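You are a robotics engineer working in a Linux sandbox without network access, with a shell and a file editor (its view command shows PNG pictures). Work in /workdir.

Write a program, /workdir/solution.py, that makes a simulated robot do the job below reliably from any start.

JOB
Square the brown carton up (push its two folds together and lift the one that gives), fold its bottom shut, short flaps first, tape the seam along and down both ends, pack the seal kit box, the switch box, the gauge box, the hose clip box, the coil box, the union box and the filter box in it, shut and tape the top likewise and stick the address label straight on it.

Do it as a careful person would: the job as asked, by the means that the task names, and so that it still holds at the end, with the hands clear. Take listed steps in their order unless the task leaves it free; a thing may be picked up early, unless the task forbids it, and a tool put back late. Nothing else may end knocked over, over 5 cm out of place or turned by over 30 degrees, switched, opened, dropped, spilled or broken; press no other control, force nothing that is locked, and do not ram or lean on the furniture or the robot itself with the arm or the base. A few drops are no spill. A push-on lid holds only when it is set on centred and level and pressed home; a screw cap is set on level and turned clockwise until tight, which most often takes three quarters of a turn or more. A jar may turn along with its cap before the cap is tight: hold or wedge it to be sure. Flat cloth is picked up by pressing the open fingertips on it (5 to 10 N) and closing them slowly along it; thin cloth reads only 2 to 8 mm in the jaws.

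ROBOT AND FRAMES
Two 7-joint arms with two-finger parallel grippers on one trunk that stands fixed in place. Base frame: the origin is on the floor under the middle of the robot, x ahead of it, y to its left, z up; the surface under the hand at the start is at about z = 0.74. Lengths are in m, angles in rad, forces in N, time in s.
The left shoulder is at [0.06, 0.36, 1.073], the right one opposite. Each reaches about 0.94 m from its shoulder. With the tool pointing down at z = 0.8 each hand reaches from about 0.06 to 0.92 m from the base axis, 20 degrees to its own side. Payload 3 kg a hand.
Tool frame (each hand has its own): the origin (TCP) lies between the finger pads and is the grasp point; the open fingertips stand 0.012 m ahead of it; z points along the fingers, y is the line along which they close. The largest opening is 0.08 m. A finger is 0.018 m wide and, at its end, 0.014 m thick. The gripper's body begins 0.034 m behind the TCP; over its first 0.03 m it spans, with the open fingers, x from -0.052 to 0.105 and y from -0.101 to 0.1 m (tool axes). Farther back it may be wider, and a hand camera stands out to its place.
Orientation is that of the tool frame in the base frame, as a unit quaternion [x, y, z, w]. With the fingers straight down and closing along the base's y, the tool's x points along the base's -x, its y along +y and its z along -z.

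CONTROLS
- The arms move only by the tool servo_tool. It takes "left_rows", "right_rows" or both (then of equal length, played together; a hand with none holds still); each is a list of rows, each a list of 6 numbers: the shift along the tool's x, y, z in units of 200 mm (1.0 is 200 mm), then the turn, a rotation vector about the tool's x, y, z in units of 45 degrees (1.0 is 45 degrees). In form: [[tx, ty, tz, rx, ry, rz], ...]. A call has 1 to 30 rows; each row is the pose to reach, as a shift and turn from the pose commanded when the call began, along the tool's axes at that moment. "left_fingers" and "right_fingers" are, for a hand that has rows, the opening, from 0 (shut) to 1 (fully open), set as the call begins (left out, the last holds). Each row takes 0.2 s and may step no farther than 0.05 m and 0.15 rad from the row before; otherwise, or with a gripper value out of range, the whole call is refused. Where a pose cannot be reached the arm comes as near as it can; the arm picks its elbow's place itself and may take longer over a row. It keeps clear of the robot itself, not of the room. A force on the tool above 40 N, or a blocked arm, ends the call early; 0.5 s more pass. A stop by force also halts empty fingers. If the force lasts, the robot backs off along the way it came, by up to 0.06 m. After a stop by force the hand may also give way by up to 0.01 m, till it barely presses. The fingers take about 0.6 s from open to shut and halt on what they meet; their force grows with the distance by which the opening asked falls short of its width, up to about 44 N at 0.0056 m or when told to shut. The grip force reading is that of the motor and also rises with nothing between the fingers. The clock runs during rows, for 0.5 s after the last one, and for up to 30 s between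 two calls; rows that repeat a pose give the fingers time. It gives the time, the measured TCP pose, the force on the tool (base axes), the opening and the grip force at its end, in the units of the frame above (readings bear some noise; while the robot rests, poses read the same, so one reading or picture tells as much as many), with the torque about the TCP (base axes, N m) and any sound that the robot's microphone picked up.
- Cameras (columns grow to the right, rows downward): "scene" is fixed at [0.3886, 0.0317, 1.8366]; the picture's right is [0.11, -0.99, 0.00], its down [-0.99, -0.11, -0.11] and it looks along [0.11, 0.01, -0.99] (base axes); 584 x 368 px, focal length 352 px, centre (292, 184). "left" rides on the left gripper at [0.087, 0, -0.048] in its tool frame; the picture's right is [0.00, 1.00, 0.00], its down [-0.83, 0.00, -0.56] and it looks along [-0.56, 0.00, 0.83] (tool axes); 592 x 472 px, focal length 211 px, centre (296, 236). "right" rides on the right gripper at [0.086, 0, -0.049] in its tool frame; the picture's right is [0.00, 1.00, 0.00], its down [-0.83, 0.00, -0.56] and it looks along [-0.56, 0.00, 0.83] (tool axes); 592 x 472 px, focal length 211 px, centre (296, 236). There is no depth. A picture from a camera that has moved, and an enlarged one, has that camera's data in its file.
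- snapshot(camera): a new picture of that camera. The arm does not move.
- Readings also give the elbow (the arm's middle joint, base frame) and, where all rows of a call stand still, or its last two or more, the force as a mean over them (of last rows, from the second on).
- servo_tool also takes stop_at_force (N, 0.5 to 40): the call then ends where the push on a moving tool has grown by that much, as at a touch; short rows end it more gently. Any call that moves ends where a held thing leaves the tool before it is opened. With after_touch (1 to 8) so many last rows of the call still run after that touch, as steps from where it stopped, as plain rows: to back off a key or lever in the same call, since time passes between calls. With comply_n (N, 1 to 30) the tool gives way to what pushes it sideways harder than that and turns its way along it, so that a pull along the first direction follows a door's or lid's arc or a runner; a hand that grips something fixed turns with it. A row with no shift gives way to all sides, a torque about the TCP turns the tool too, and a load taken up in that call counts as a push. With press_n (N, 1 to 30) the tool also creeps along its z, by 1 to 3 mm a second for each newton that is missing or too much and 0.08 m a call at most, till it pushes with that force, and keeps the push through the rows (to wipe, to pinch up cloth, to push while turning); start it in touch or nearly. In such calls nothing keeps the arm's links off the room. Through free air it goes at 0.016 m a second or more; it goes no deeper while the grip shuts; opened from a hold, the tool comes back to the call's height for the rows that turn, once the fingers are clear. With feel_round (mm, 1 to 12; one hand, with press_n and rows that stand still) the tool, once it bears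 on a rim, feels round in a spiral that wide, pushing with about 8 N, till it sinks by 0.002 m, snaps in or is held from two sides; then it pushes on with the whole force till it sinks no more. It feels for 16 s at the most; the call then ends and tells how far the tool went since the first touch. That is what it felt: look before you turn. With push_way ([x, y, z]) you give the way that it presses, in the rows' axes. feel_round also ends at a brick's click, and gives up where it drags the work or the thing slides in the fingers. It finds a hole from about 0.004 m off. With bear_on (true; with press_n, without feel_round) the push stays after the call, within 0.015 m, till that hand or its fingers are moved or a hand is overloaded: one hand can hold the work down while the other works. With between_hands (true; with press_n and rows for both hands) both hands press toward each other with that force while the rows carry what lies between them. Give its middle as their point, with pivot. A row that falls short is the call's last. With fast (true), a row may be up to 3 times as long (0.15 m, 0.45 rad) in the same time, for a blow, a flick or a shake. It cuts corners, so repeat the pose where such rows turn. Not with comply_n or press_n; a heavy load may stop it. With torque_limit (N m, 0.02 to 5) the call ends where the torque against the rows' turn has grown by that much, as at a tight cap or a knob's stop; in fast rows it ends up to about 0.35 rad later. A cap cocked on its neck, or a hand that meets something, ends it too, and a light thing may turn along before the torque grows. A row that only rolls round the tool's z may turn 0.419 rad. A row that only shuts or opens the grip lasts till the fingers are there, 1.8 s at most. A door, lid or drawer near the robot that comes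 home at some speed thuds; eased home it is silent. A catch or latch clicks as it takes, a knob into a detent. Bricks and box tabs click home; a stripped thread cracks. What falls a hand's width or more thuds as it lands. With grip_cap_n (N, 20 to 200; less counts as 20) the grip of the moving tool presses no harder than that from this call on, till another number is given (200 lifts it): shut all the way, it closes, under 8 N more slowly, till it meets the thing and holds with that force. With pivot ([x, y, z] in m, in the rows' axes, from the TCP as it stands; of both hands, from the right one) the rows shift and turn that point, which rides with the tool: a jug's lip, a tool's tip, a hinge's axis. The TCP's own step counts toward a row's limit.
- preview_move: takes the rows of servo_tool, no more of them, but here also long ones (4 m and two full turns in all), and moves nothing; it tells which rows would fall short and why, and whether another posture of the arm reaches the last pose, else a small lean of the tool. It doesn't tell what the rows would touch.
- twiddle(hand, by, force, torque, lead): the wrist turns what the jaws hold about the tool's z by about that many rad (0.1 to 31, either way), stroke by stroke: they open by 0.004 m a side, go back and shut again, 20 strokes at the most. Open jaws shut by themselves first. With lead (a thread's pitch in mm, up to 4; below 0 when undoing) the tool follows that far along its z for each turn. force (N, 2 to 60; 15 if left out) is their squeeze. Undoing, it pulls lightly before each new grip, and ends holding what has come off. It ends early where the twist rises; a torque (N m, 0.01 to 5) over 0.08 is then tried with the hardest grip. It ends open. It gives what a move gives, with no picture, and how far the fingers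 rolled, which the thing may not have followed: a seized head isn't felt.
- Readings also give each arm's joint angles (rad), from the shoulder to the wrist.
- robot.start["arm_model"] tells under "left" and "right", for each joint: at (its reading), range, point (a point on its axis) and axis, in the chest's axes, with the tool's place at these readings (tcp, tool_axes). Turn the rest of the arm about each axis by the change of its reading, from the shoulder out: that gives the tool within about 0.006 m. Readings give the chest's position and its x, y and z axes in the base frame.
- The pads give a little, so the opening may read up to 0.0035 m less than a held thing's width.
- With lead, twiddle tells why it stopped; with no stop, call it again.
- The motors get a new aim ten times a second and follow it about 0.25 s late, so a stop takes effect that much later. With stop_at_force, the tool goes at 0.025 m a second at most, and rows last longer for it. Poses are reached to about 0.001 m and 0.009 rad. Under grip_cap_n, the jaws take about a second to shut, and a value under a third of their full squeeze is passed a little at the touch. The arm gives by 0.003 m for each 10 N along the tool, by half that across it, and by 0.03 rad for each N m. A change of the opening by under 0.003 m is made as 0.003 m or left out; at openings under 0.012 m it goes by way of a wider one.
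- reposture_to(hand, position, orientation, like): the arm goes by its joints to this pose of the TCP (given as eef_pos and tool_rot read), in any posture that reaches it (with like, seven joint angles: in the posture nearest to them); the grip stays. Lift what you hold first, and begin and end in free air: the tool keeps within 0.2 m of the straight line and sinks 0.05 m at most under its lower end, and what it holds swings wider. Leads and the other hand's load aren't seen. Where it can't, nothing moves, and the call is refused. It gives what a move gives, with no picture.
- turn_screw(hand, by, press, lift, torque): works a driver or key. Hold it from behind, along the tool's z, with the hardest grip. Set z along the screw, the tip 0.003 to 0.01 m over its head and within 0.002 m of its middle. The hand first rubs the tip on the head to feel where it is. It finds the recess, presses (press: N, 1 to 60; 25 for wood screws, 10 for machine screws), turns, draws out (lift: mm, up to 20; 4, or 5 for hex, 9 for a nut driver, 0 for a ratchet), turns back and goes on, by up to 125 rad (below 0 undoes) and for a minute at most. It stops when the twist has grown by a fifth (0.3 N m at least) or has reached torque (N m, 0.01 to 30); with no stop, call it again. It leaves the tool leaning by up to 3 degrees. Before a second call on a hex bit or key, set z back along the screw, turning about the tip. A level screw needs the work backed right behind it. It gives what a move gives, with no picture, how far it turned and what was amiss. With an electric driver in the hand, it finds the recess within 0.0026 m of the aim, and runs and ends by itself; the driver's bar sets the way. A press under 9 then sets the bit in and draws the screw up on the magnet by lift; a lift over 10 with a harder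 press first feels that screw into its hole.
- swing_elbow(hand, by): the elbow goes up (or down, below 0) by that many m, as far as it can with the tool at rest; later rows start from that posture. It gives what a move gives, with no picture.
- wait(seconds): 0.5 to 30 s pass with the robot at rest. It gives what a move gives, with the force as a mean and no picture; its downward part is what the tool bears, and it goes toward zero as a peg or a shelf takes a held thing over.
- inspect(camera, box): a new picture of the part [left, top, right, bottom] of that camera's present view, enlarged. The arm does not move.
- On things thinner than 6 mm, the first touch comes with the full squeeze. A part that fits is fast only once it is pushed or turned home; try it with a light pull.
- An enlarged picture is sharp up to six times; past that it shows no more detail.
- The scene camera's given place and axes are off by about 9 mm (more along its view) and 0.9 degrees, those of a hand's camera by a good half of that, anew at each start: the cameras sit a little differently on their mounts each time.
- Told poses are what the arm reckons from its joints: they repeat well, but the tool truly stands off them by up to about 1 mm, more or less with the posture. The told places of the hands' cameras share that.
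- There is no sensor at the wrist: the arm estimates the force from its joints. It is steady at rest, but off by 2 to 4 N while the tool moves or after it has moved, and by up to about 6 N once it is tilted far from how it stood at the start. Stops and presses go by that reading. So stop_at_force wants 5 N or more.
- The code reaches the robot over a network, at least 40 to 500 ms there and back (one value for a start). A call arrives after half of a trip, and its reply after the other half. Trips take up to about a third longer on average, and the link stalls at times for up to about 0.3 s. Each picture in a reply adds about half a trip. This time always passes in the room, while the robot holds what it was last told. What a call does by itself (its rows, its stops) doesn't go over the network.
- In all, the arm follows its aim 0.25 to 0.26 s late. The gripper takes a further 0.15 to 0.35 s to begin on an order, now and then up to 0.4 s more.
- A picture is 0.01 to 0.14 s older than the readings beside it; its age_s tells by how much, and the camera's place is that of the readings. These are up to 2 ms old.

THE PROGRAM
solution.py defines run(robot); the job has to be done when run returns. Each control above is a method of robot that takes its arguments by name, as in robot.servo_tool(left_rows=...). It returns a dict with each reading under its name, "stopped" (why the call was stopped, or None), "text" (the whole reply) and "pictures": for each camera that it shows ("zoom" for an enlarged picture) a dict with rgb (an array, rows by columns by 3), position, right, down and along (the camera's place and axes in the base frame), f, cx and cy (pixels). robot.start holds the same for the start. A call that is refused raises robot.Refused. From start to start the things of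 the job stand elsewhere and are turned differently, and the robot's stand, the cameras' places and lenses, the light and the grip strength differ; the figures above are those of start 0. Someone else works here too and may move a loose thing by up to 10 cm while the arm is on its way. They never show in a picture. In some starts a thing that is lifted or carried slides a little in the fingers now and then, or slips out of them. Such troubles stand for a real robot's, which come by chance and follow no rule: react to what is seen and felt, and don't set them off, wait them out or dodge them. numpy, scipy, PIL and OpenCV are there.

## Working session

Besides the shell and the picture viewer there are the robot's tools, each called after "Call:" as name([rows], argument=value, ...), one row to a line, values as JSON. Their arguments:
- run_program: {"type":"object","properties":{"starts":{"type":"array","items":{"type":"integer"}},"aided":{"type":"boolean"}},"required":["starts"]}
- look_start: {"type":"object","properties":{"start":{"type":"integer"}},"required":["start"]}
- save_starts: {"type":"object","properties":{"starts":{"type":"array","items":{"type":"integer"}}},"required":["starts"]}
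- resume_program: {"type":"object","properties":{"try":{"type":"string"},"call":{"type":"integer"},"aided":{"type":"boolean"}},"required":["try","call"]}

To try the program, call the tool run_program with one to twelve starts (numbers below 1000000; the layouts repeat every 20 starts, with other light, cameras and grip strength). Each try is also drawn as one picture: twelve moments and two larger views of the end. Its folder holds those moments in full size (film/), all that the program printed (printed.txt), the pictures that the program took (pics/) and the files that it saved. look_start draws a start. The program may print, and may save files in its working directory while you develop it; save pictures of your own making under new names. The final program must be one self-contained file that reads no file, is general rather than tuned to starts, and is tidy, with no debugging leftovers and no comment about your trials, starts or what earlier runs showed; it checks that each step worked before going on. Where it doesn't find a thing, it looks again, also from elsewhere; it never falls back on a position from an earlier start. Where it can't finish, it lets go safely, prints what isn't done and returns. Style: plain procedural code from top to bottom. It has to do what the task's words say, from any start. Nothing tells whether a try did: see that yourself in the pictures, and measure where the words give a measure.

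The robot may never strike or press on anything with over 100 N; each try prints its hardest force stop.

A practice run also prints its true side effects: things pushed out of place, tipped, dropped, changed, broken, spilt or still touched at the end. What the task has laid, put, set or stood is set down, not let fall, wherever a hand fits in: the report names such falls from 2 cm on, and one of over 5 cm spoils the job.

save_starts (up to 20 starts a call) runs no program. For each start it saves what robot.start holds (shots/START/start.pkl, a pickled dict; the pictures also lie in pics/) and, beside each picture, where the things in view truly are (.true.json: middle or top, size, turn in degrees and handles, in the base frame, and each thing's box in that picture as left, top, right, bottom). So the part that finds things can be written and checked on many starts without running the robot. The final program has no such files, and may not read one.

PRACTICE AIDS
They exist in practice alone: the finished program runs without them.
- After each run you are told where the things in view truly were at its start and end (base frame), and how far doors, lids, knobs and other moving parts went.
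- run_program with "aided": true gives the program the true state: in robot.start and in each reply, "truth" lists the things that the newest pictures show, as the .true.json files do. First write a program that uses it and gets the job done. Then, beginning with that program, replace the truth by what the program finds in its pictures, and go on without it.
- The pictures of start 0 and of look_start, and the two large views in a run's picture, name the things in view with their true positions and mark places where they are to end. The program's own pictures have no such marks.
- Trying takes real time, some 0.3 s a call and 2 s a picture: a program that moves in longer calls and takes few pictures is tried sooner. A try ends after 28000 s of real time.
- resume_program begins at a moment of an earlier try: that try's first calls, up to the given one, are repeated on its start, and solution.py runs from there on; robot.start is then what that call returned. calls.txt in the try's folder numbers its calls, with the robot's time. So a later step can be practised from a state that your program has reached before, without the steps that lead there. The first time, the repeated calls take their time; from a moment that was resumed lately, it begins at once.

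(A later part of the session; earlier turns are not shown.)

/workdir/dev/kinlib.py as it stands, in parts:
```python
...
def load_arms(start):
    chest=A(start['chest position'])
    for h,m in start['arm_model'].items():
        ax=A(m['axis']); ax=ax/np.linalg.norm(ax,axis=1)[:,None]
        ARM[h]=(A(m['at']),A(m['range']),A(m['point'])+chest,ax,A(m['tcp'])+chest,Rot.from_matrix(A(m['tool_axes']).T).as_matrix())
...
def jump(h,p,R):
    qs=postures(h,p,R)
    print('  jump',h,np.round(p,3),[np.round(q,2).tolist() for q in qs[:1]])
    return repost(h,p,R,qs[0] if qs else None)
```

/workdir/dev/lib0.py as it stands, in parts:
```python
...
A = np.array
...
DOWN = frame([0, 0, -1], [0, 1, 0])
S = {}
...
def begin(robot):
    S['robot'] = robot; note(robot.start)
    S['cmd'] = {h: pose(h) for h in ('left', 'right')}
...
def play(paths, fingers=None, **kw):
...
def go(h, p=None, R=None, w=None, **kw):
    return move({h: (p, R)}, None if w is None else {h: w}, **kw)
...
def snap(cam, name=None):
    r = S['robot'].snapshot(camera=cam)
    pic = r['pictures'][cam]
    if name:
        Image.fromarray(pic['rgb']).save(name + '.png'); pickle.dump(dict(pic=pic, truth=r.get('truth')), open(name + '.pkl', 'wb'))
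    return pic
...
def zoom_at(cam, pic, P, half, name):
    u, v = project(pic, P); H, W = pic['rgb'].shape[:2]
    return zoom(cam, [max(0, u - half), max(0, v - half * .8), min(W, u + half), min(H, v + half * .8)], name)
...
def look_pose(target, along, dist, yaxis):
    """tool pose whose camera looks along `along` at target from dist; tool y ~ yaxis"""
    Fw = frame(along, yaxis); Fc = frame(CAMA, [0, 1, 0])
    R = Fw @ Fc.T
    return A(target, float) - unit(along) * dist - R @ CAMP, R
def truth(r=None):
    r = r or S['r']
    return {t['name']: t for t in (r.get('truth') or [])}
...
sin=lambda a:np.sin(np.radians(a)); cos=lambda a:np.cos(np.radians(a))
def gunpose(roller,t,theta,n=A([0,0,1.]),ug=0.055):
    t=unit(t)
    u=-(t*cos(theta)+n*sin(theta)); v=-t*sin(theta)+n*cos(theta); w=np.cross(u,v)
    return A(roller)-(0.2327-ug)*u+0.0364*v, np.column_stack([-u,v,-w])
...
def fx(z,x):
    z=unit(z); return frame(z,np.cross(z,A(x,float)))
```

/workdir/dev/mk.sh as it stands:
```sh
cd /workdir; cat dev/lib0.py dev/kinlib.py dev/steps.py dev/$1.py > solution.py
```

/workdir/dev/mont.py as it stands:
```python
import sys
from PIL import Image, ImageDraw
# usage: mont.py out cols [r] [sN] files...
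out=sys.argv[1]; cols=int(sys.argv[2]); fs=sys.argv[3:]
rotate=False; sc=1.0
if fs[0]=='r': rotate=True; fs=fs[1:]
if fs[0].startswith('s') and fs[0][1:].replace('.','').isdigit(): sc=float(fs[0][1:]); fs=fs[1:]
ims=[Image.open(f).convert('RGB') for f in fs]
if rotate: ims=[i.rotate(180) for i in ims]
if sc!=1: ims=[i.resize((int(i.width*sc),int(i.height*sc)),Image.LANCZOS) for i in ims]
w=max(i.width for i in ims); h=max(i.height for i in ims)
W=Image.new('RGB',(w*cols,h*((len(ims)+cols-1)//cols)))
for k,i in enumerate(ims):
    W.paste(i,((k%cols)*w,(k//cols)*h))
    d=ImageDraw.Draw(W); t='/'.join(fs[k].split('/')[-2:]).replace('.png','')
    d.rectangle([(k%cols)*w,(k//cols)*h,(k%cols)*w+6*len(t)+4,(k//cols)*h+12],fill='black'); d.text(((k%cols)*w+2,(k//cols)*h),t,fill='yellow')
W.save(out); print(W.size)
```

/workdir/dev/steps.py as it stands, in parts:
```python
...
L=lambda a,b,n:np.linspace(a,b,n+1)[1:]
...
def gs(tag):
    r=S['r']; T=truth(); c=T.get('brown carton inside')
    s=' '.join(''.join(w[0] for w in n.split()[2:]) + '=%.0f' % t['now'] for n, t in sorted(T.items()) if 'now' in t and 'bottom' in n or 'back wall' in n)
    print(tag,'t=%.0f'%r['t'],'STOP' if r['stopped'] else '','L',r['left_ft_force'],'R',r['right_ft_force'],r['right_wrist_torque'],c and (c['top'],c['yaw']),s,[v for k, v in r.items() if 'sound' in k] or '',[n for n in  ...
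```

View /workdir/tmp/m.png

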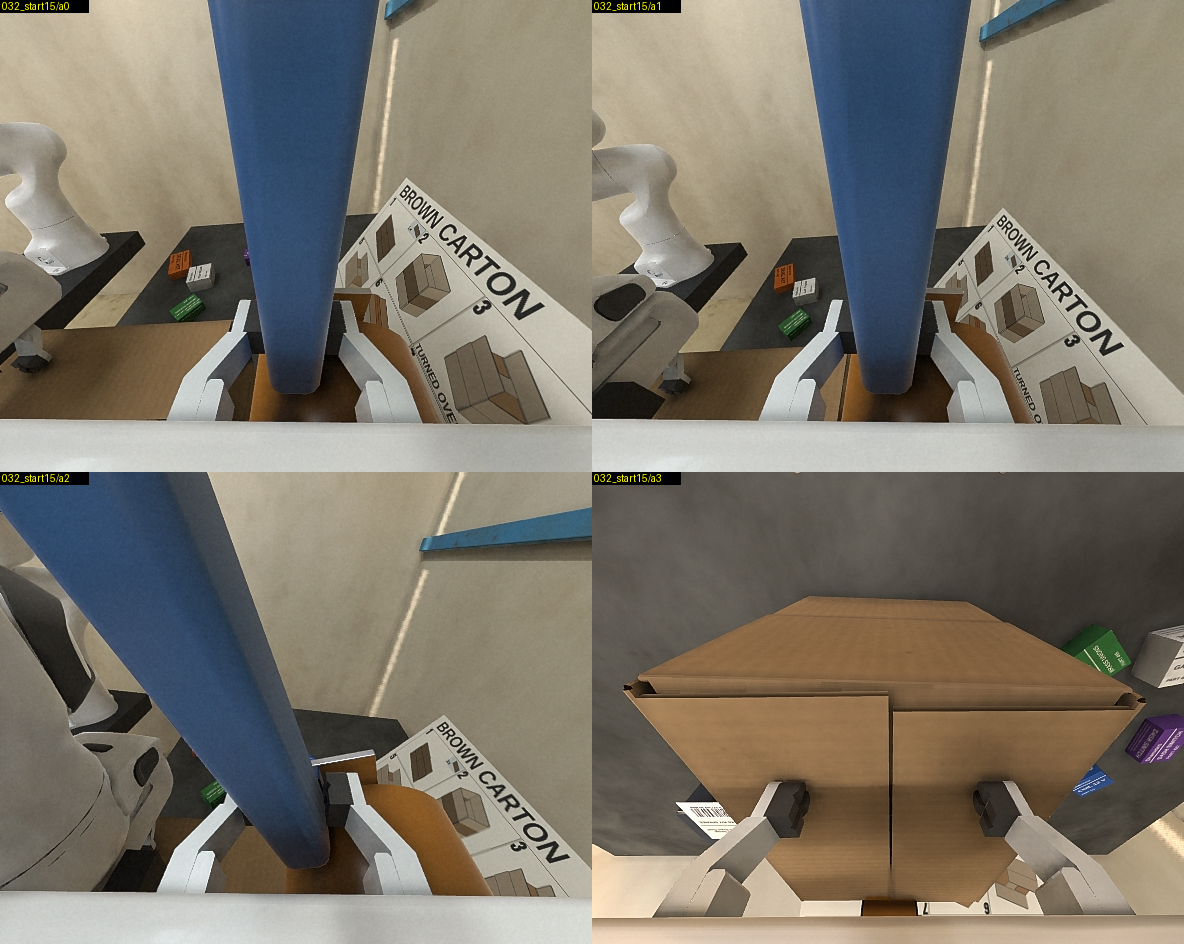

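View /workdir/runs/032_start15/film.png

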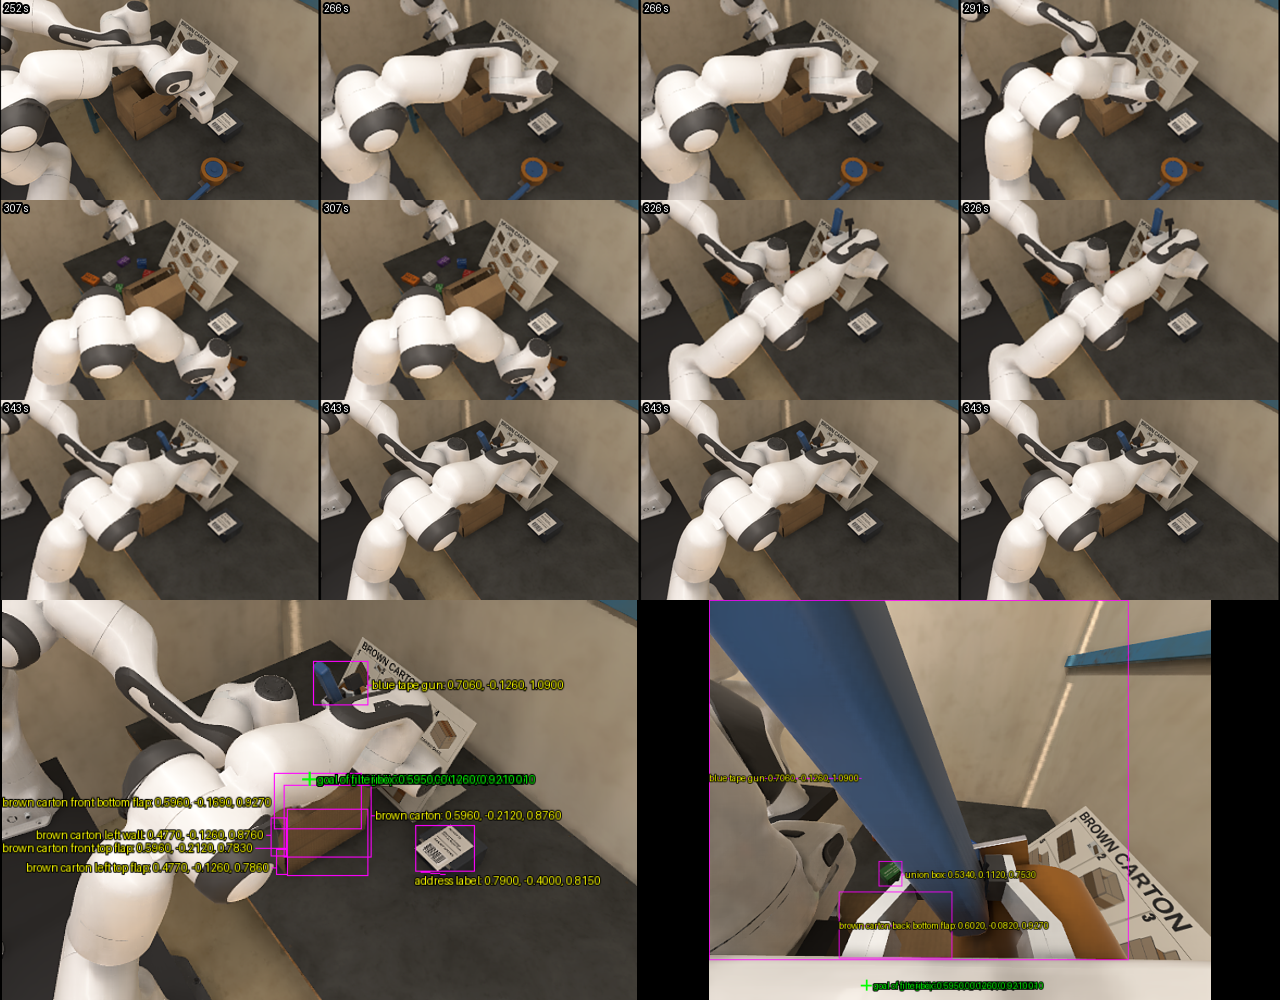

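```bash
cd /workdir; ls tmp | head -80; python dev/mont.py tmp/m.png 2 runs/016_start6/a1.png runs/016_start6/a2.png runs/017_start6/bz.png runs/018_start6/b0.png
```

```text
a.png
b.png
m.png
m0.png
m10.png
t1.py
t2.py
(1184, 944)
```

View /workdir/tmp/m.png

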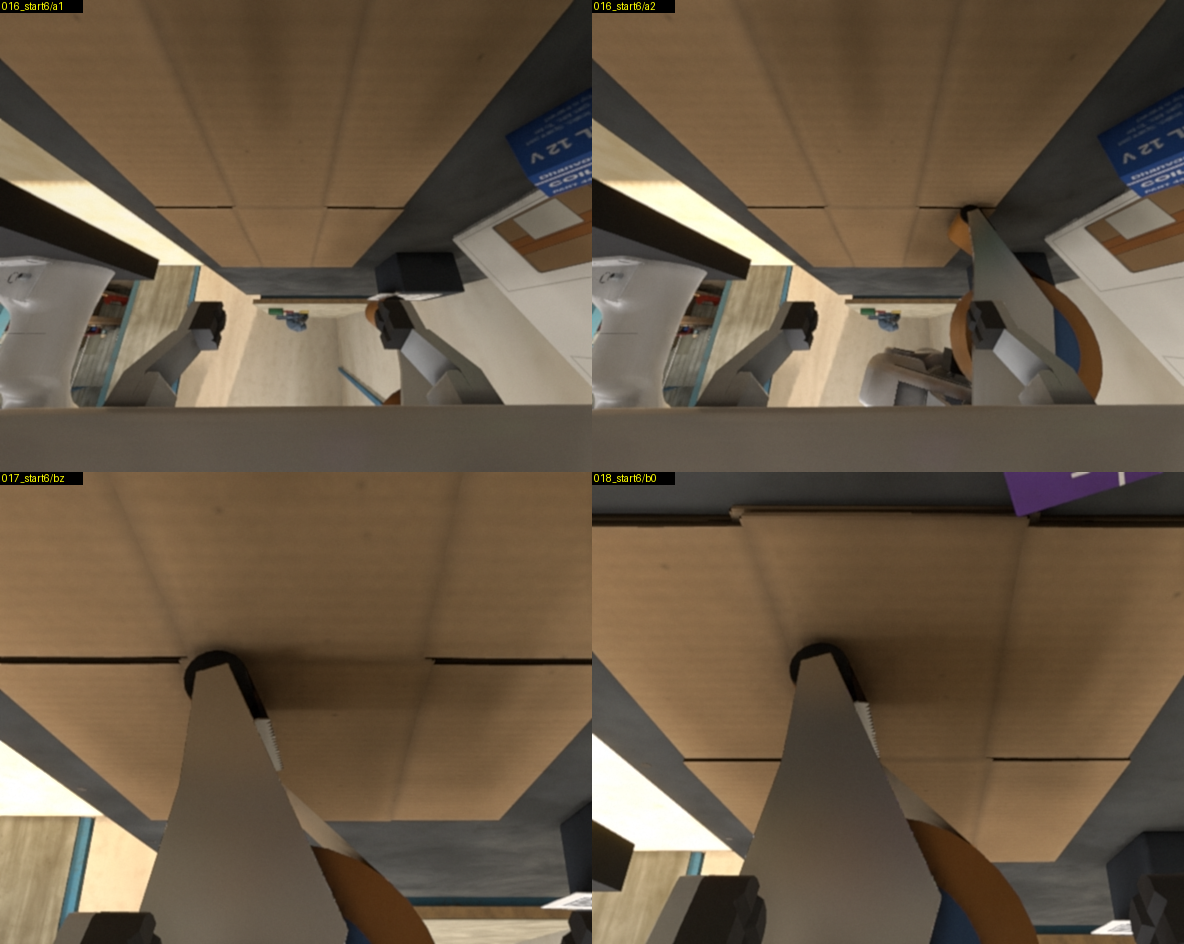

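```bash
cd /workdir; cat > dev/p14.py <<'E'
def run(robot):
    begin(robot); load_arms(robot.start)
    N=A([0.487,-0.478,0.769])+0.19*A([cos(5),sin(5),0])+[0,-0.02,0]
    for k,(al,ya) in enumerate([([0,0,-1],[0,1,0]),([0,0.7,-0.7],[-1,0,0]),([0,-0.6,-0.8],[1,0,0]),([-0.5,0,-0.85],[0,-1,0])]):
        p,R=look_pose(N,al,0.2,ya)
        try:
            jump('right',p,R)
        except Exception as e:
            print(e); continue
        pic=snap('right'); zoom_at('right',pic,N,90,'g%d'%k)
E
sh dev/mk.sh p14
```

```text
(no output)
```

Call:
run_program(starts=[6], aided=true)

```text
start 6: the program ran to its end; ended at 21 s after 12 calls; force stops 0; side effects: none; picture: runs/033_start6/film.png
truly, at the start (base frame, m): brown carton middle [0.56, -0.015, 0.742], turned -90.0 degrees; seal kit box middle [0.486, 0.382, 0.752], turned 154.0 degrees; brown carton inside top [0.515, -0.015, 0.828], turned -90.0 degrees; switch box middle [0.606, 0.164, 0.754], turned -69.0 degrees; gauge box middle [0.777, 0.327, 0.758], turned 170.0 degrees; hose clip box middle [0.631, 0.281, 0.755], turned 81.0 degrees; coil box middle [0.767, 0.029, 0.76], turned 60.0 degrees; union box middle [0.738, 0.112, 0.753], turned 97.0 degrees; filter box middle [0.439, 0.289, 0.759], turned 90.0 degrees; address label middle [0.79, -0.3, 0.815], turned -90.0 degrees; brown carton back top flap middle [0.654, -0.185, 0.752], turned to 0.0 degrees (shut 90.0, open 0.0); brown carton back wall middle [0.56, -0.185, 0.752], turned to 178.0 degrees (shut 90.0, open 0.0); brown carton back bottom flap middle [0.466, -0.185, 0.752], turned to 0.0 degrees (shut 90.0, open 0.0); label feeder middle [0.816, -0.3, 0.777], turned -90.0 degrees; blue tape gun middle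 [0.579, -0.453, 0.769], turned 5.0 degrees; brown carton front top flap middle [0.654, -0.015, 0.742], turned to 0.0 degrees (shut 90.0, open 0.0)
truly, at the end (base frame, m): brown carton middle [0.56, -0.015, 0.742], turned -90.0 degrees; seal kit box middle [0.486, 0.382, 0.752], turned 154.0 degrees; brown carton inside top [0.515, -0.015, 0.828], turned -90.0 degrees; switch box middle [0.606, 0.164, 0.754], turned -69.0 degrees; gauge box middle [0.777, 0.327, 0.758], turned 170.0 degrees; hose clip box middle [0.631, 0.281, 0.755], turned 81.0 degrees; coil box middle [0.767, 0.029, 0.76], turned 60.0 degrees; union box middle [0.738, 0.112, 0.753], turned 97.0 degrees; filter box middle [0.439, 0.289, 0.759], turned 90.0 degrees; address label middle [0.79, -0.3, 0.815], turned -90.0 degrees; blue tape gun middle [0.579, -0.453, 0.769], turned 5.0 degrees; label feeder middle [0.816, -0.3, 0.777], turned -90.0 degrees; brown carton right top flap middle [0.65, -0.22, 0.745], turned to -0.0 degrees (shut 90.0, open 0.0); brown carton right wall middle [0.56, -0.22, 0.745], turned to 2.0 degrees (shut 90.0, open 0.0); brown carton back top flap middle [0.654, -0.185, 0.752], turned to 0.0 degrees (shut 90.0, open 0.0); brown carton back wall middle [0.56, -0.185, 0.752], turned to 178.0 degrees (shut 90.0, open 0.0)
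truly, parts that move: brown carton back top flap turns from 90 (shut) to 0 (open) degrees: 0 at the start, 0 to 0 on the way, 0 at the end; brown carton back wall turns from 90 (shut) to 0 (open) degrees: 178 at the start, 178 to 178 on the way, 178 at the end; brown carton back bottom flap turns from 90 (shut) to 0 (open) degrees: 0 at the start, 0 to 0 on the way, 0 at the end; brown carton front top flap turns from 90 (shut) to 0 (open) degrees: 0 at the start, 0 to 0 on the way, 0 at the end; brown carton left wall turns from 90 (shut) to 0 (open) degrees: 2 at the start, 2 to 2 on the way, 2 at the end; brown carton right top flap turns from 90 (shut) to 0 (open) degrees: -0 at the start, -0 to -0 on the way, -0 at the end; brown carton right wall turns from 90 (shut) to 0 (open) degrees: 2 at the start, 2 to 2 on the way, 2 at the end; brown carton right bottom flap turns from 90 (shut) to 0 (open) degrees: -0 at the start, -0 to -0 on the way, -0 at the end
  jump right [ 0.721 -0.481  0.88 ] [[-0.15, 1.14, -0.01, 0.73, -0.08, 1.87, -0.15]]
  jump right [ 0.676 -0.529  0.879] [[-0.31, 0.54, 0.01, 1.81, 0.24, 0.86, -2.04]]
  jump right [ 0.676 -0.45   0.885] [[0.17, 0.48, -0.33, 1.94, 0.15, 0.74, 1.34]]
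  jump right [ 0.694 -0.481  0.888] [[-0.67, 0.56, 0.52, 1.88, -0.38, 0.73, -3.09]]
```

```bash
cd /workdir; python dev/mont.py tmp/m.png 2 runs/033_start6/g?.png
```

```text
(1184, 944)
```

View /workdir/tmp/m.png

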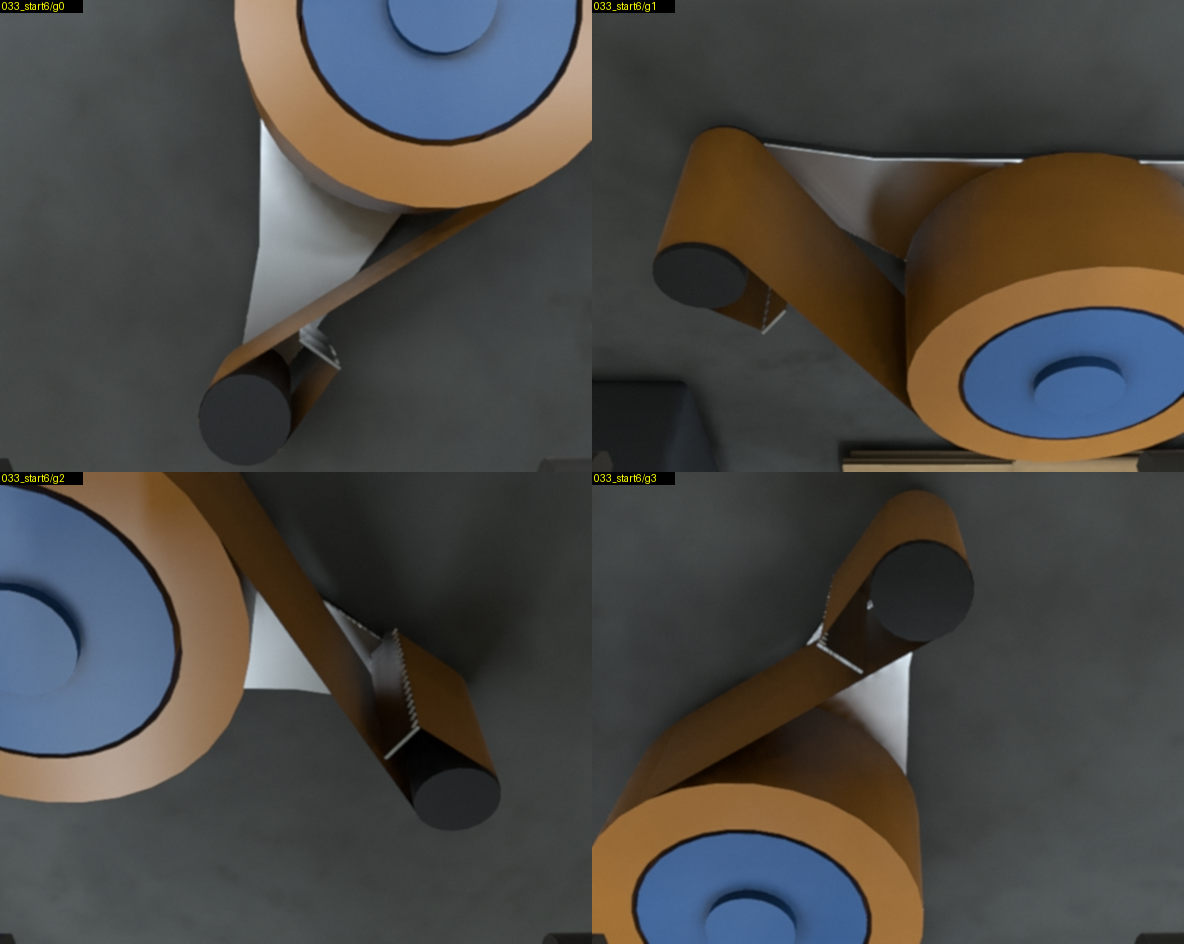

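```bash
cd /workdir; cat > dev/p13.py <<'E'
def run(robot):
    begin(robot); load_arms(robot.start)
    C=A([0.599,-0.1255]); zt=0.930; t=[-1,0,0]; r=0.0115
    go('left',[C[0]-0.07,C[1],0.934],DOWN,step=0.002); gs('hold')
    G=lambda x,z,th:gunpose([C[0]+x,C[1],z],t,th)
    W=0.1235+r
    go('right',*G(0.16,zt+0.04,100)); go('right',*G(0.15,zt-0.055,105),step=0.02); gs('pre')
    go('right',*G(W+0.003,zt-0.055,105),step=0.004); gs('near')
    go('right',*G(W-0.009,zt-0.055,105),step=0.002); gs('press')
    go('right',*G(W-0.009,zt-0.025,105),step=0.005); gs('up1')
    go('right',*G(W-0.009,zt-0.0,105),step=0.005); gs('up2')
    go('right',*G(W-0.009,zt+r+0.002,100),step=0.003); gs('up3')
    go('right',*G(0.115,zt+r+0.001,95),step=0.003); gs('over')
    go('right',*G(0.11,zt+r-0.004,90),step=0.002); gs('down')
    go('right',*G(0.08,zt+r-0.004,85),step=0.005); gs('top1')
    go('right',*G(0.04,zt+r-0.004,85),step=0.005); gs('top2'); snap('right','a2'); snap('left','a3')
    go('left',S['cmd']['left'][0]+[0,0,0.03],step=0.005); gs('left up')
    go('left',S['cmd']['left'][0]+[-0.03,0.25,0.1])
    p,R=look_pose([C[0]+0.1,C[1],zt],[0.1,-0.8,-0.6],0.25,[1,0,0]); jump('left',p,R)
    pic=snap('left','a4'); zoom_at('left',pic,[C[0]+0.08,C[1],zt],100,'a5'); gs('looked'); print(list(truth()))
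E
sh dev/mk.sh p13
```

```text
(no output)
```

Call:
resume_program(try="031_start15", call=121, aided=true)

```text
start 15: the program ran to its end; ended at 357 s after 19 calls; force stops 0; side effects: pk gun is still touched; picture: runs/034_start15/film.png
truly, at the start (base frame, m): brown carton middle [0.56, -0.115, 0.742], turned -90.0 degrees; seal kit box middle [0.443, 0.269, 0.752], turned -68.0 degrees; brown carton inside top [0.515, -0.115, 0.828], turned -90.0 degrees; switch box middle [0.666, 0.285, 0.754], turned -169.0 degrees; gauge box middle [0.53, 0.206, 0.758], turned 104.0 degrees; hose clip box middle [0.724, 0.108, 0.755], turned -52.0 degrees; coil box middle [0.743, 0.205, 0.76], turned 144.0 degrees; union box middle [0.534, 0.112, 0.753], turned -128.0 degrees; filter box middle [0.737, 0.017, 0.759], turned 18.0 degrees; address label middle [0.79, -0.4, 0.815], turned -90.0 degrees; brown carton back wall middle [0.56, -0.285, 0.752], turned to 178.0 degrees (shut 90.0, open 0.0); brown carton back bottom flap middle [0.466, -0.285, 0.752], turned to 0.0 degrees (shut 90.0, open 0.0); brown carton back top flap middle [0.654, -0.285, 0.752], turned to 0.0 degrees (shut 90.0, open 0.0); brown carton front bottom flap middle [0.466, -0.115, 0.742], turned to 0.0 degrees (shut 90.0, open 0.0); brown carton left wall middle [0.56, -0.08, 0.749], turned to 2.0 degrees (shut 90.0, open 0.0); brown carton left bottom flap middle [0.47, -0.08, 0.749], turned to 0.0 degrees (shut 90.0, open 0.0)
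truly, at the end (base frame, m): brown carton middle [0.596, -0.212, 0.876], turned 0.0 degrees; seal kit box middle [0.443, 0.269, 0.752], turned -68.0 degrees; brown carton inside top [0.596, -0.125, 0.921], turned 0.0 degrees; switch box middle [0.666, 0.285, 0.754], turned -169.0 degrees; gauge box middle [0.53, 0.206, 0.758], turned 104.0 degrees; coil box middle [0.743, 0.205, 0.76], turned 144.0 degrees; union box middle [0.534, 0.112, 0.753], turned -128.0 degrees; filter box middle [0.737, 0.017, 0.759], turned 18.0 degrees; address label middle [0.79, -0.4, 0.815], turned -90.0 degrees; blue tape gun middle [0.683, -0.127, 1.085], turned 2.0 degrees; brown carton back bottom flap middle [0.602, -0.082, 0.927], turned to 90.3 degrees (shut 90.0, open 0.0); brown carton right bottom flap middle [0.677, -0.123, 0.923], turned to 90.0 degrees (shut 90.0, open 0.0); brown carton back wall middle [0.601, -0.039, 0.876], turned to 92.3 degrees (shut 90.0, open 0.0); brown carton front bottom flap middle [0.596, -0.169, 0.927], turned to 90.3 degrees (shut 90.0, open 0.0); brown carton right wall middle [0.721, -0.124, 0.876], turned to 87.7 degrees (shut 90.0, open 0.0); brown carton left bottom flap middle [0.52, -0.128, 0.923], turned to 90.0 degrees (shut 90.0, open 0.0)
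truly, parts that move: brown carton back wall turns from 90 (shut) to 0 (open) degrees: 178 at the start, 92.3 to 178 on the way, 92.3 at the end; brown carton back bottom flap turns from 90 (shut) to 0 (open) degrees: 0 at the start, 0 to 90.3 on the way, 90.3 at the end; brown carton back top flap turns from 90 (shut) to 0 (open) degrees: 0 at the start, 0 to 1.1 on the way, 1.1 at the end; brown carton front bottom flap turns from 90 (shut) to 0 (open) degrees: 0 at the start, 0 to 90.3 on the way, 90.3 at the end; brown carton left wall turns from 90 (shut) to 0 (open) degrees: 2 at the start, 2 to 87.7 on the way, 87.7 at the end; brown carton left bottom flap turns from 90 (shut) to 0 (open) degrees: 0 at the start, 0 to 90 on the way, 90 at the end; brown carton right bottom flap turns from 90 (shut) to 0 (open) degrees: 89.8 at the start, 89.8 to 90 on the way, 90 at the end; brown carton left top flap turns from 90 (shut) to 0 (open) degrees: -0 at the start, -0 to -0 on the way, -0 at the end
hold t=322  L [2.9, 2.6, 19.2] R [-0.3, 0.3, -4.8] [-0.14, 0.37, -0.1] ([0.596, -0.125, 0.921], 1.0) bbf=90 bw=92 fbf=90 lbf=90 rbf=90  
pre t=328  L [2.6, 1.8, 19.9] R [-0.5, -0.2, -5.4] [0.1, 0.2, 0.02] ([0.596, -0.126, 0.921], 1.0) bbf=90 bw=92 fbf=90 lbf=90 rbf=90  
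near t=330  L [2.5, 2.1, 20.3] R [0.5, -0.9, -6.5] [0.46, 0.19, 0.06] ([0.596, -0.126, 0.921], 1.0) bbf=90 bw=92 fbf=90 lbf=90 rbf=90  
press t=332  L [2.1, 2.2, 20.5] R [4.7, -0.2, -6.6] [0.57, -0.57, 0.04] ([0.596, -0.126, 0.921], 1.0) bbf=90 bw=92 fbf=90 lbf=90 rbf=90  
up1 t=334  L [2.0, 2.3, 20.5] R [2.1, -0.7, -7.4] [0.45, -0.46, -0.39] ([0.596, -0.126, 0.921], 1.0) bbf=90 bw=92 fbf=90 lbf=90 rbf=90  
up2 t=335  L [2.0, 2.4, 20.7] R [4.0, 0.1, -6.9] [0.59, -0.59, -0.27] ([0.595, -0.126, 0.921], 0.0) bbf=90 bw=92 fbf=90 lbf=90 rbf=90  
up3 t=338  L [2.7, 2.0, 19.7] R [-0.1, -0.9, -6.6] [0.33, 0.35, -0.09] ([0.596, -0.126, 0.921], 0.0) bbf=90 bw=92 fbf=90 lbf=90 rbf=90  
over t=340  L [2.9, 2.0, 20.0] R [0.6, -0.5, 1.4] [0.32, 0.48, 0.02] ([0.596, -0.126, 0.921], 0.0) bbf=90 bw=92 fbf=90 lbf=90 rbf=90  
down t=343  L [3.2, 2.2, 20.0] R [2.7, -0.3, 10.8] [0.34, 0.43, -0.18] ([0.596, -0.126, 0.921], 0.0) bbf=90 bw=92 fbf=90 lbf=90 rbf=90  
top1 t=346  L [3.4, 1.9, 19.3] R [2.6, 0.2, 13.3] [0.29, 0.11, 0.09] ([0.596, -0.126, 0.921], 0.0) bbf=90 bw=92 fbf=90 lbf=90 rbf=90  
top2 t=348  L [3.0, 1.8, 19.9] R [2.0, -1.2, 13.7] [0.38, 0.1, 0.04] ([0.595, -0.126, 0.921], 0.0) bbf=90 bw=92 fbf=90 lbf=90 rbf=90  
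left up t=350  L [1.1, 2.2, -2.4] R [1.4, -1.5, 14.5] [0.29, 0.24, 0.03] ([0.596, -0.125, 0.921], 0.0) bbf=90 bw=92 fbf=90 lbf=90  
  jump left [ 0.683 -0.024  1.062] [[0.5, 0.46, -0.0, 1.53, 0.31, 0.94, -1.15]]
looked t=356  L [0.9, 1.5, -1.4] R [0.3, 0.0, 13.7] [0.37, 0.45, -0.1] ([0.596, -0.125, 0.921], 0.0) bbf=90 bw=92 fbf=90 lbf=90  
['brown carton', 'seal kit box', 'brown carton inside', 'switch box', 'gauge box', 'coil box', 'union box', 'address label', 'blue tape gun', 'brown carton back bottom flap', 'brown carton back wall', 'brown carton front bottom flap', 'brown carton right wall', 'brown carton left bottom flap', 'brown carton left wall', 'leaflet']
```

```bash
cd /workdir; python dev/mont.py tmp/m.png 2 runs/034_start15/a?.png
```

```text
(1184, 944)
```

View /workdir/tmp/m.png

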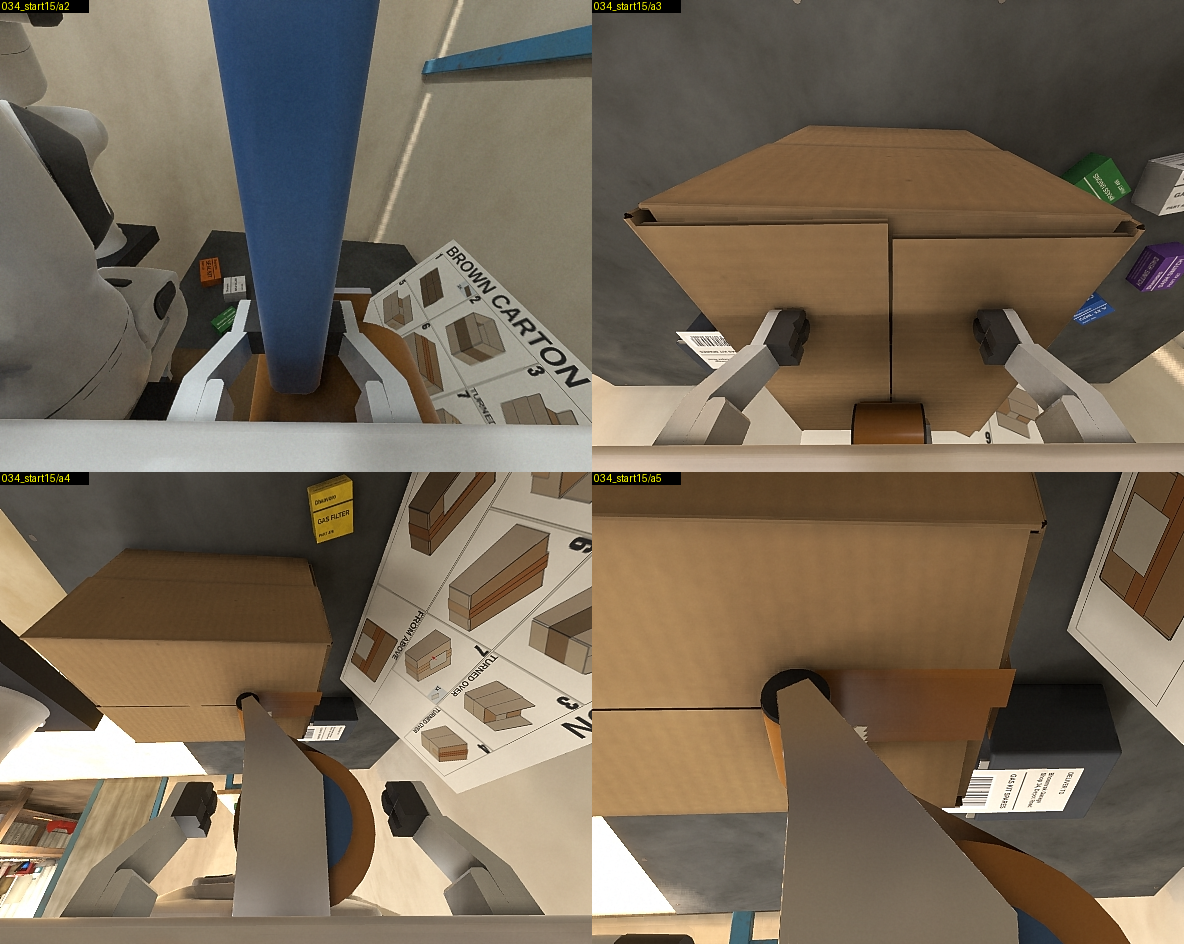

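```bash
cd /workdir
tail -2 runs/034_start15/calls.txt
cat >> dev/steps.py <<'E'
def sidehold(C,zt,dx,dz,tau=22):
    return A([C[0]+dx,C[1]+0.074,zt+0.0135+dz]),fx([0,-sin(tau),-cos(tau)],[0,1,0])
def tour(C,z,tag,views=((1,0.6),(-1,0.6))):
    for k,(sg,w) in enumerate(views):
        P=A([C[0]+sg*0.12,C[1],z])
        p,R=look_pose(P,[-sg*w,-0.6,-0.6],0.22,[1,0,0]); 
        go('left',[S['cmd']['left'][0][0],C[1]+0.15,1.1]); jump('left',p,R)
        pic=snap('left'); zoom_at('left',pic,P,110,'%s%d'%(tag,k))
E
cat > dev/p13.py <<'E'
def run(robot):
    begin(robot); load_arms(robot.start)
    C=A([0.599,-0.1255]); zt=0.930; t=[-1,0,0]; r=0.0115
    G=lambda x,z,th:gunpose([C[0]+x,C[1],z],t,th)
    go('right',*G(0.04,zt+r-0.001,85))
    jump('left',*sidehold(C,zt,0.04,0.06)); go('left',*sidehold(C,zt,0.04,0.008),w=0.06,step=0.01); go('left',*sidehold(C,zt,0.04,-0.005),step=0.002); gs('hold')
    go('right',*G(-0.04,zt+r-0.001,70),step=0.008); gs('top3')
    go('right',*G(-0.115,zt+r-0.002,42),step=0.008,turn=0.05); gs('top4')
    W=-0.1235-r
    play({'right':[G(-0.1235-(r-0.002)*sin(a),zt+(r-0.002)*cos(a),40) for a in L(0,90,6)]}); gs('corner')
    go('right',*G(W+0.004,zt-0.01,40),step=0.003); gs('dn0')
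    go('right',*G(W+0.006,zt-0.03,40),step=0.005); gs('dn1')
    go('right',*G(W+0.006,zt-0.06,40),step=0.005); gs('dn2')
    for th in (46,52,58,64):
        go('right',*G(W+0.004-max(0,th-48)*0.00045,zt-0.06,th),turn=0.03); gs(th)
    for d in (0.01,0.02,0.04):
        go('right',*G(W-0.007-d,zt-0.06,64),step=0.003); gs(d)
    snap('scene','a0')
    go('right',*G(W-0.047,zt+0.05,80),step=0.01); gs('away')
    go('right',S['cmd']['right'][0]+[0.1,-0.25,0.05]); gs('away')
    go('left',*sidehold(C,zt,0.04,0.06),step=0.01); gs('free')
    tour(C,zt-0.02,'b')
E
sh dev/mk.sh p13
```

```text
139 356.4 s snapshot
140 356.6 s inspect
```

Call:
resume_program(try="034_start15", call=140, aided=true)

```text
start 15: the program crashed; ended at 398 s after 23 calls; force stops 0; side effects: pk gun is still touched; picture: runs/035_start15/film.png
truly, at the start (base frame, m): brown carton middle [0.56, -0.115, 0.742], turned -90.0 degrees; seal kit box middle [0.443, 0.269, 0.752], turned -68.0 degrees; brown carton inside top [0.515, -0.115, 0.828], turned -90.0 degrees; switch box middle [0.666, 0.285, 0.754], turned -169.0 degrees; gauge box middle [0.53, 0.206, 0.758], turned 104.0 degrees; hose clip box middle [0.724, 0.108, 0.755], turned -52.0 degrees; coil box middle [0.743, 0.205, 0.76], turned 144.0 degrees; union box middle [0.534, 0.112, 0.753], turned -128.0 degrees; filter box middle [0.737, 0.017, 0.759], turned 18.0 degrees; address label middle [0.79, -0.4, 0.815], turned -90.0 degrees; brown carton back wall middle [0.56, -0.285, 0.752], turned to 178.0 degrees (shut 90.0, open 0.0); brown carton back bottom flap middle [0.466, -0.285, 0.752], turned to 0.0 degrees (shut 90.0, open 0.0); brown carton back top flap middle [0.654, -0.285, 0.752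], turned to 0.0 degrees (shut 90.0, open 0.0); brown carton front bottom flap middle [0.466, -0.115, 0.742], turned to 0.0 degrees (shut 90.0, open 0.0); brown carton left wall middle [0.56, -0.08, 0.749], turned to 2.0 degrees (shut 90.0, open 0.0); brown carton left bottom flap middle [0.47, -0.08, 0.749], turned to 0.0 degrees (shut 90.0, open 0.0)
truly, at the end (base frame, m): brown carton middle [0.596, -0.213, 0.876], turned 0.0 degrees; seal kit box middle [0.443, 0.269, 0.752], turned -68.0 degrees; brown carton inside top [0.596, -0.126, 0.921], turned 0.0 degrees; switch box middle [0.666, 0.285, 0.754], turned -169.0 degrees; gauge box middle [0.53, 0.206, 0.758], turned 104.0 degrees; hose clip box middle [0.724, 0.108, 0.755], turned -52.0 degrees; coil box middle [0.743, 0.205, 0.76], turned 144.0 degrees; union box middle [0.534, 0.112, 0.753], turned -128.0 degrees; address label middle [0.79, -0.4, 0.815], turned -90.0 degrees; blue tape gun middle [0.563, -0.369, 1.165], turned 48.0 degrees; brown carton back bottom flap middle [0.602, -0.082, 0.927], turned to 90.3 degrees (shut 90.0, open 0.0); brown carton right bottom flap middle [0.678, -0.124, 0.923], turned to 90.2 degrees (shut 90.0, open 0.0); brown carton back wall middle [0.601, -0.039, 0.876], turned to 92.3 degrees (shut 90.0, open 0.0); brown carton left bottom flap middle [0.52, -0.128, 0.923], turned to 90.1 degrees (shut 90.0, open 0.0); brown carton front bottom flap middle [0.596, -0.17, 0.927], turned to 90.2 degrees (shut 90.0, open 0.0); brown carton right wall middle [0.721, -0.125, 0.876], turned to 87.7 degrees (shut 90.0, open 0.0)
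truly, parts that move: brown carton back wall turns from 90 (shut) to 0 (open) degrees: 178 at the start, 92.3 to 178 on the way, 92.3 at the end; brown carton back bottom flap turns from 90 (shut) to 0 (open) degrees: 0 at the start, 0 to 90.3 on the way, 90.3 at the end; brown carton back top flap turns from 90 (shut) to 0 (open) degrees: 0 at the start, 0 to 0 on the way, 0 at the end; brown carton front bottom flap turns from 90 (shut) to 0 (open) degrees: 0 at the start, 0 to 90.3 on the way, 90.2 at the end; brown carton left wall turns from 90 (shut) to 0 (open) degrees: 2 at the start, 2 to 87.7 on the way, 87.7 at the end; brown carton left bottom flap turns from 90 (shut) to 0 (open) degrees: 0 at the start, 0 to 90.2 on the way, 90.1 at the end; brown carton right bottom flap turns from 90 (shut) to 0 (open) degrees: 89.8 at the start, 89.8 to 90.3 on the way, 90.2 at the end; brown carton left top flap turns from 90 (shut) to 0 (open) degrees: -0 at the start, -0 to -0 on the way, -0 at the end
2 t=381  L [-1.4, 4.5, 7.9] R [-4.0, -2.6, 18.2] [0.31, -3.23, -0.53] ([0.596, -0.125, 0.921], 0.0) bbf=90 bw=92 fbf=90 lbf=90 rbf=90  
58 t=382  L [-1.1, 4.5, 7.9] R [-5.7, -1.8, 23.1] [0.82, -3.76, -0.23] ([0.596, -0.125, 0.921], 0.0) bbf=90 bw=92 fbf=90 lbf=90 rbf=90  
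64 t=383  L [-0.7, 4.3, 7.3] R [-5.5, -2.2, 26.1] [0.86, -3.99, -0.36] ([0.596, -0.125, 0.921], 0.0) bbf=90 bw=92 fbf=90 lbf=90 rbf=90  
0.01 t=385  L [-0.5, 3.1, 7.5] R [2.9, -2.1, 20.9] [1.12, -4.03, -0.12] ([0.596, -0.126, 0.921], 0.0) bbf=90 bw=92 fbf=90 lbf=90 rbf=90  
0.02 t=386  L [-1.0, 3.0, 7.8] R [3.9, -2.7, 20.4] [1.17, -3.94, -0.08] ([0.596, -0.126, 0.921], 0.0) bbf=90 bw=92 fbf=90 lbf=90 rbf=90  
0.04 t=388  L [-0.7, 3.0, 7.8] R [2.8, -1.6, 19.0] [1.09, -3.68, -0.02] ([0.596, -0.126, 0.921], 0.0) bbf=90 bw=92 fbf=90 lbf=90 rbf=90  
  off right  [ 0.0124 -0.0002 -0.0113] 0.092
away t=392  L [-0.9, 1.9, 7.9] R [-2.1, -0.3, -6.9] [0.2, 0.32, -0.42] ([0.596, -0.126, 0.921], 0.0) bbf=90 bw=92 fbf=90 lbf=90 rbf=90  
away t=394  L [-1.5, 3.0, 8.5] R [-1.1, 0.4, -5.6] [0.21, 0.28, -0.15] ([0.596, -0.126, 0.921], 0.0) bbf=90 bw=92 fbf=90 lbf=90 rbf=90  
free t=396  L [0.0, 2.9, -1.8] R [-1.6, -0.4, -5.6] [0.23, 0.26, -0.21] ([0.596, -0.126, 0.921], 0.0) bbf=90 bw=92 fbf=90 lbf=90 rbf=90  
  jump left [ 0.795 -0.081  1.017] []
Traceback (most recent call last):
  File "solution.py", line 345, in run
    tour(C,zt-0.02,'b')
    ~~~~^^^^^^^^^^^^^^^
  File "solution.py", line 322, in tour
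    go('left',[S['cmd']['left'][0][0],C[1]+0.15,1.1]); jump('left',p,R)
                                                       ~~~~^^^^^^^^^^^^
  File "solution.py", line 181, in jump
    return repost(h,p,R,qs[0] if qs else None)
  File "solution.py", line 74, in repost
    r = note(S['robot'].reposture_to(hand=h, position=[float(x) for x in p], orientation=[float(x) for x in Rot.from_matrix(R).as_quat()], **kw))
             ~~~~~~~~~~~~~~~~~~~~~~~^^^^^^^^^^^^^^^^^^^^^^^^^^^^^^^^^^^^^^^^^^^^^^^^^^^^^^^^^^^^^^^^^^^^^^^^^^^^^^^^^^^^^^^^^^^^^^^^^^^^^^^^^^^^
Refused: it found no way there; nothing moved
```

```bash
cd /workdir; python dev/mont.py tmp/m.png 2 runs/035_start15/[ab]?.png
```

```text
(1168, 368)
```

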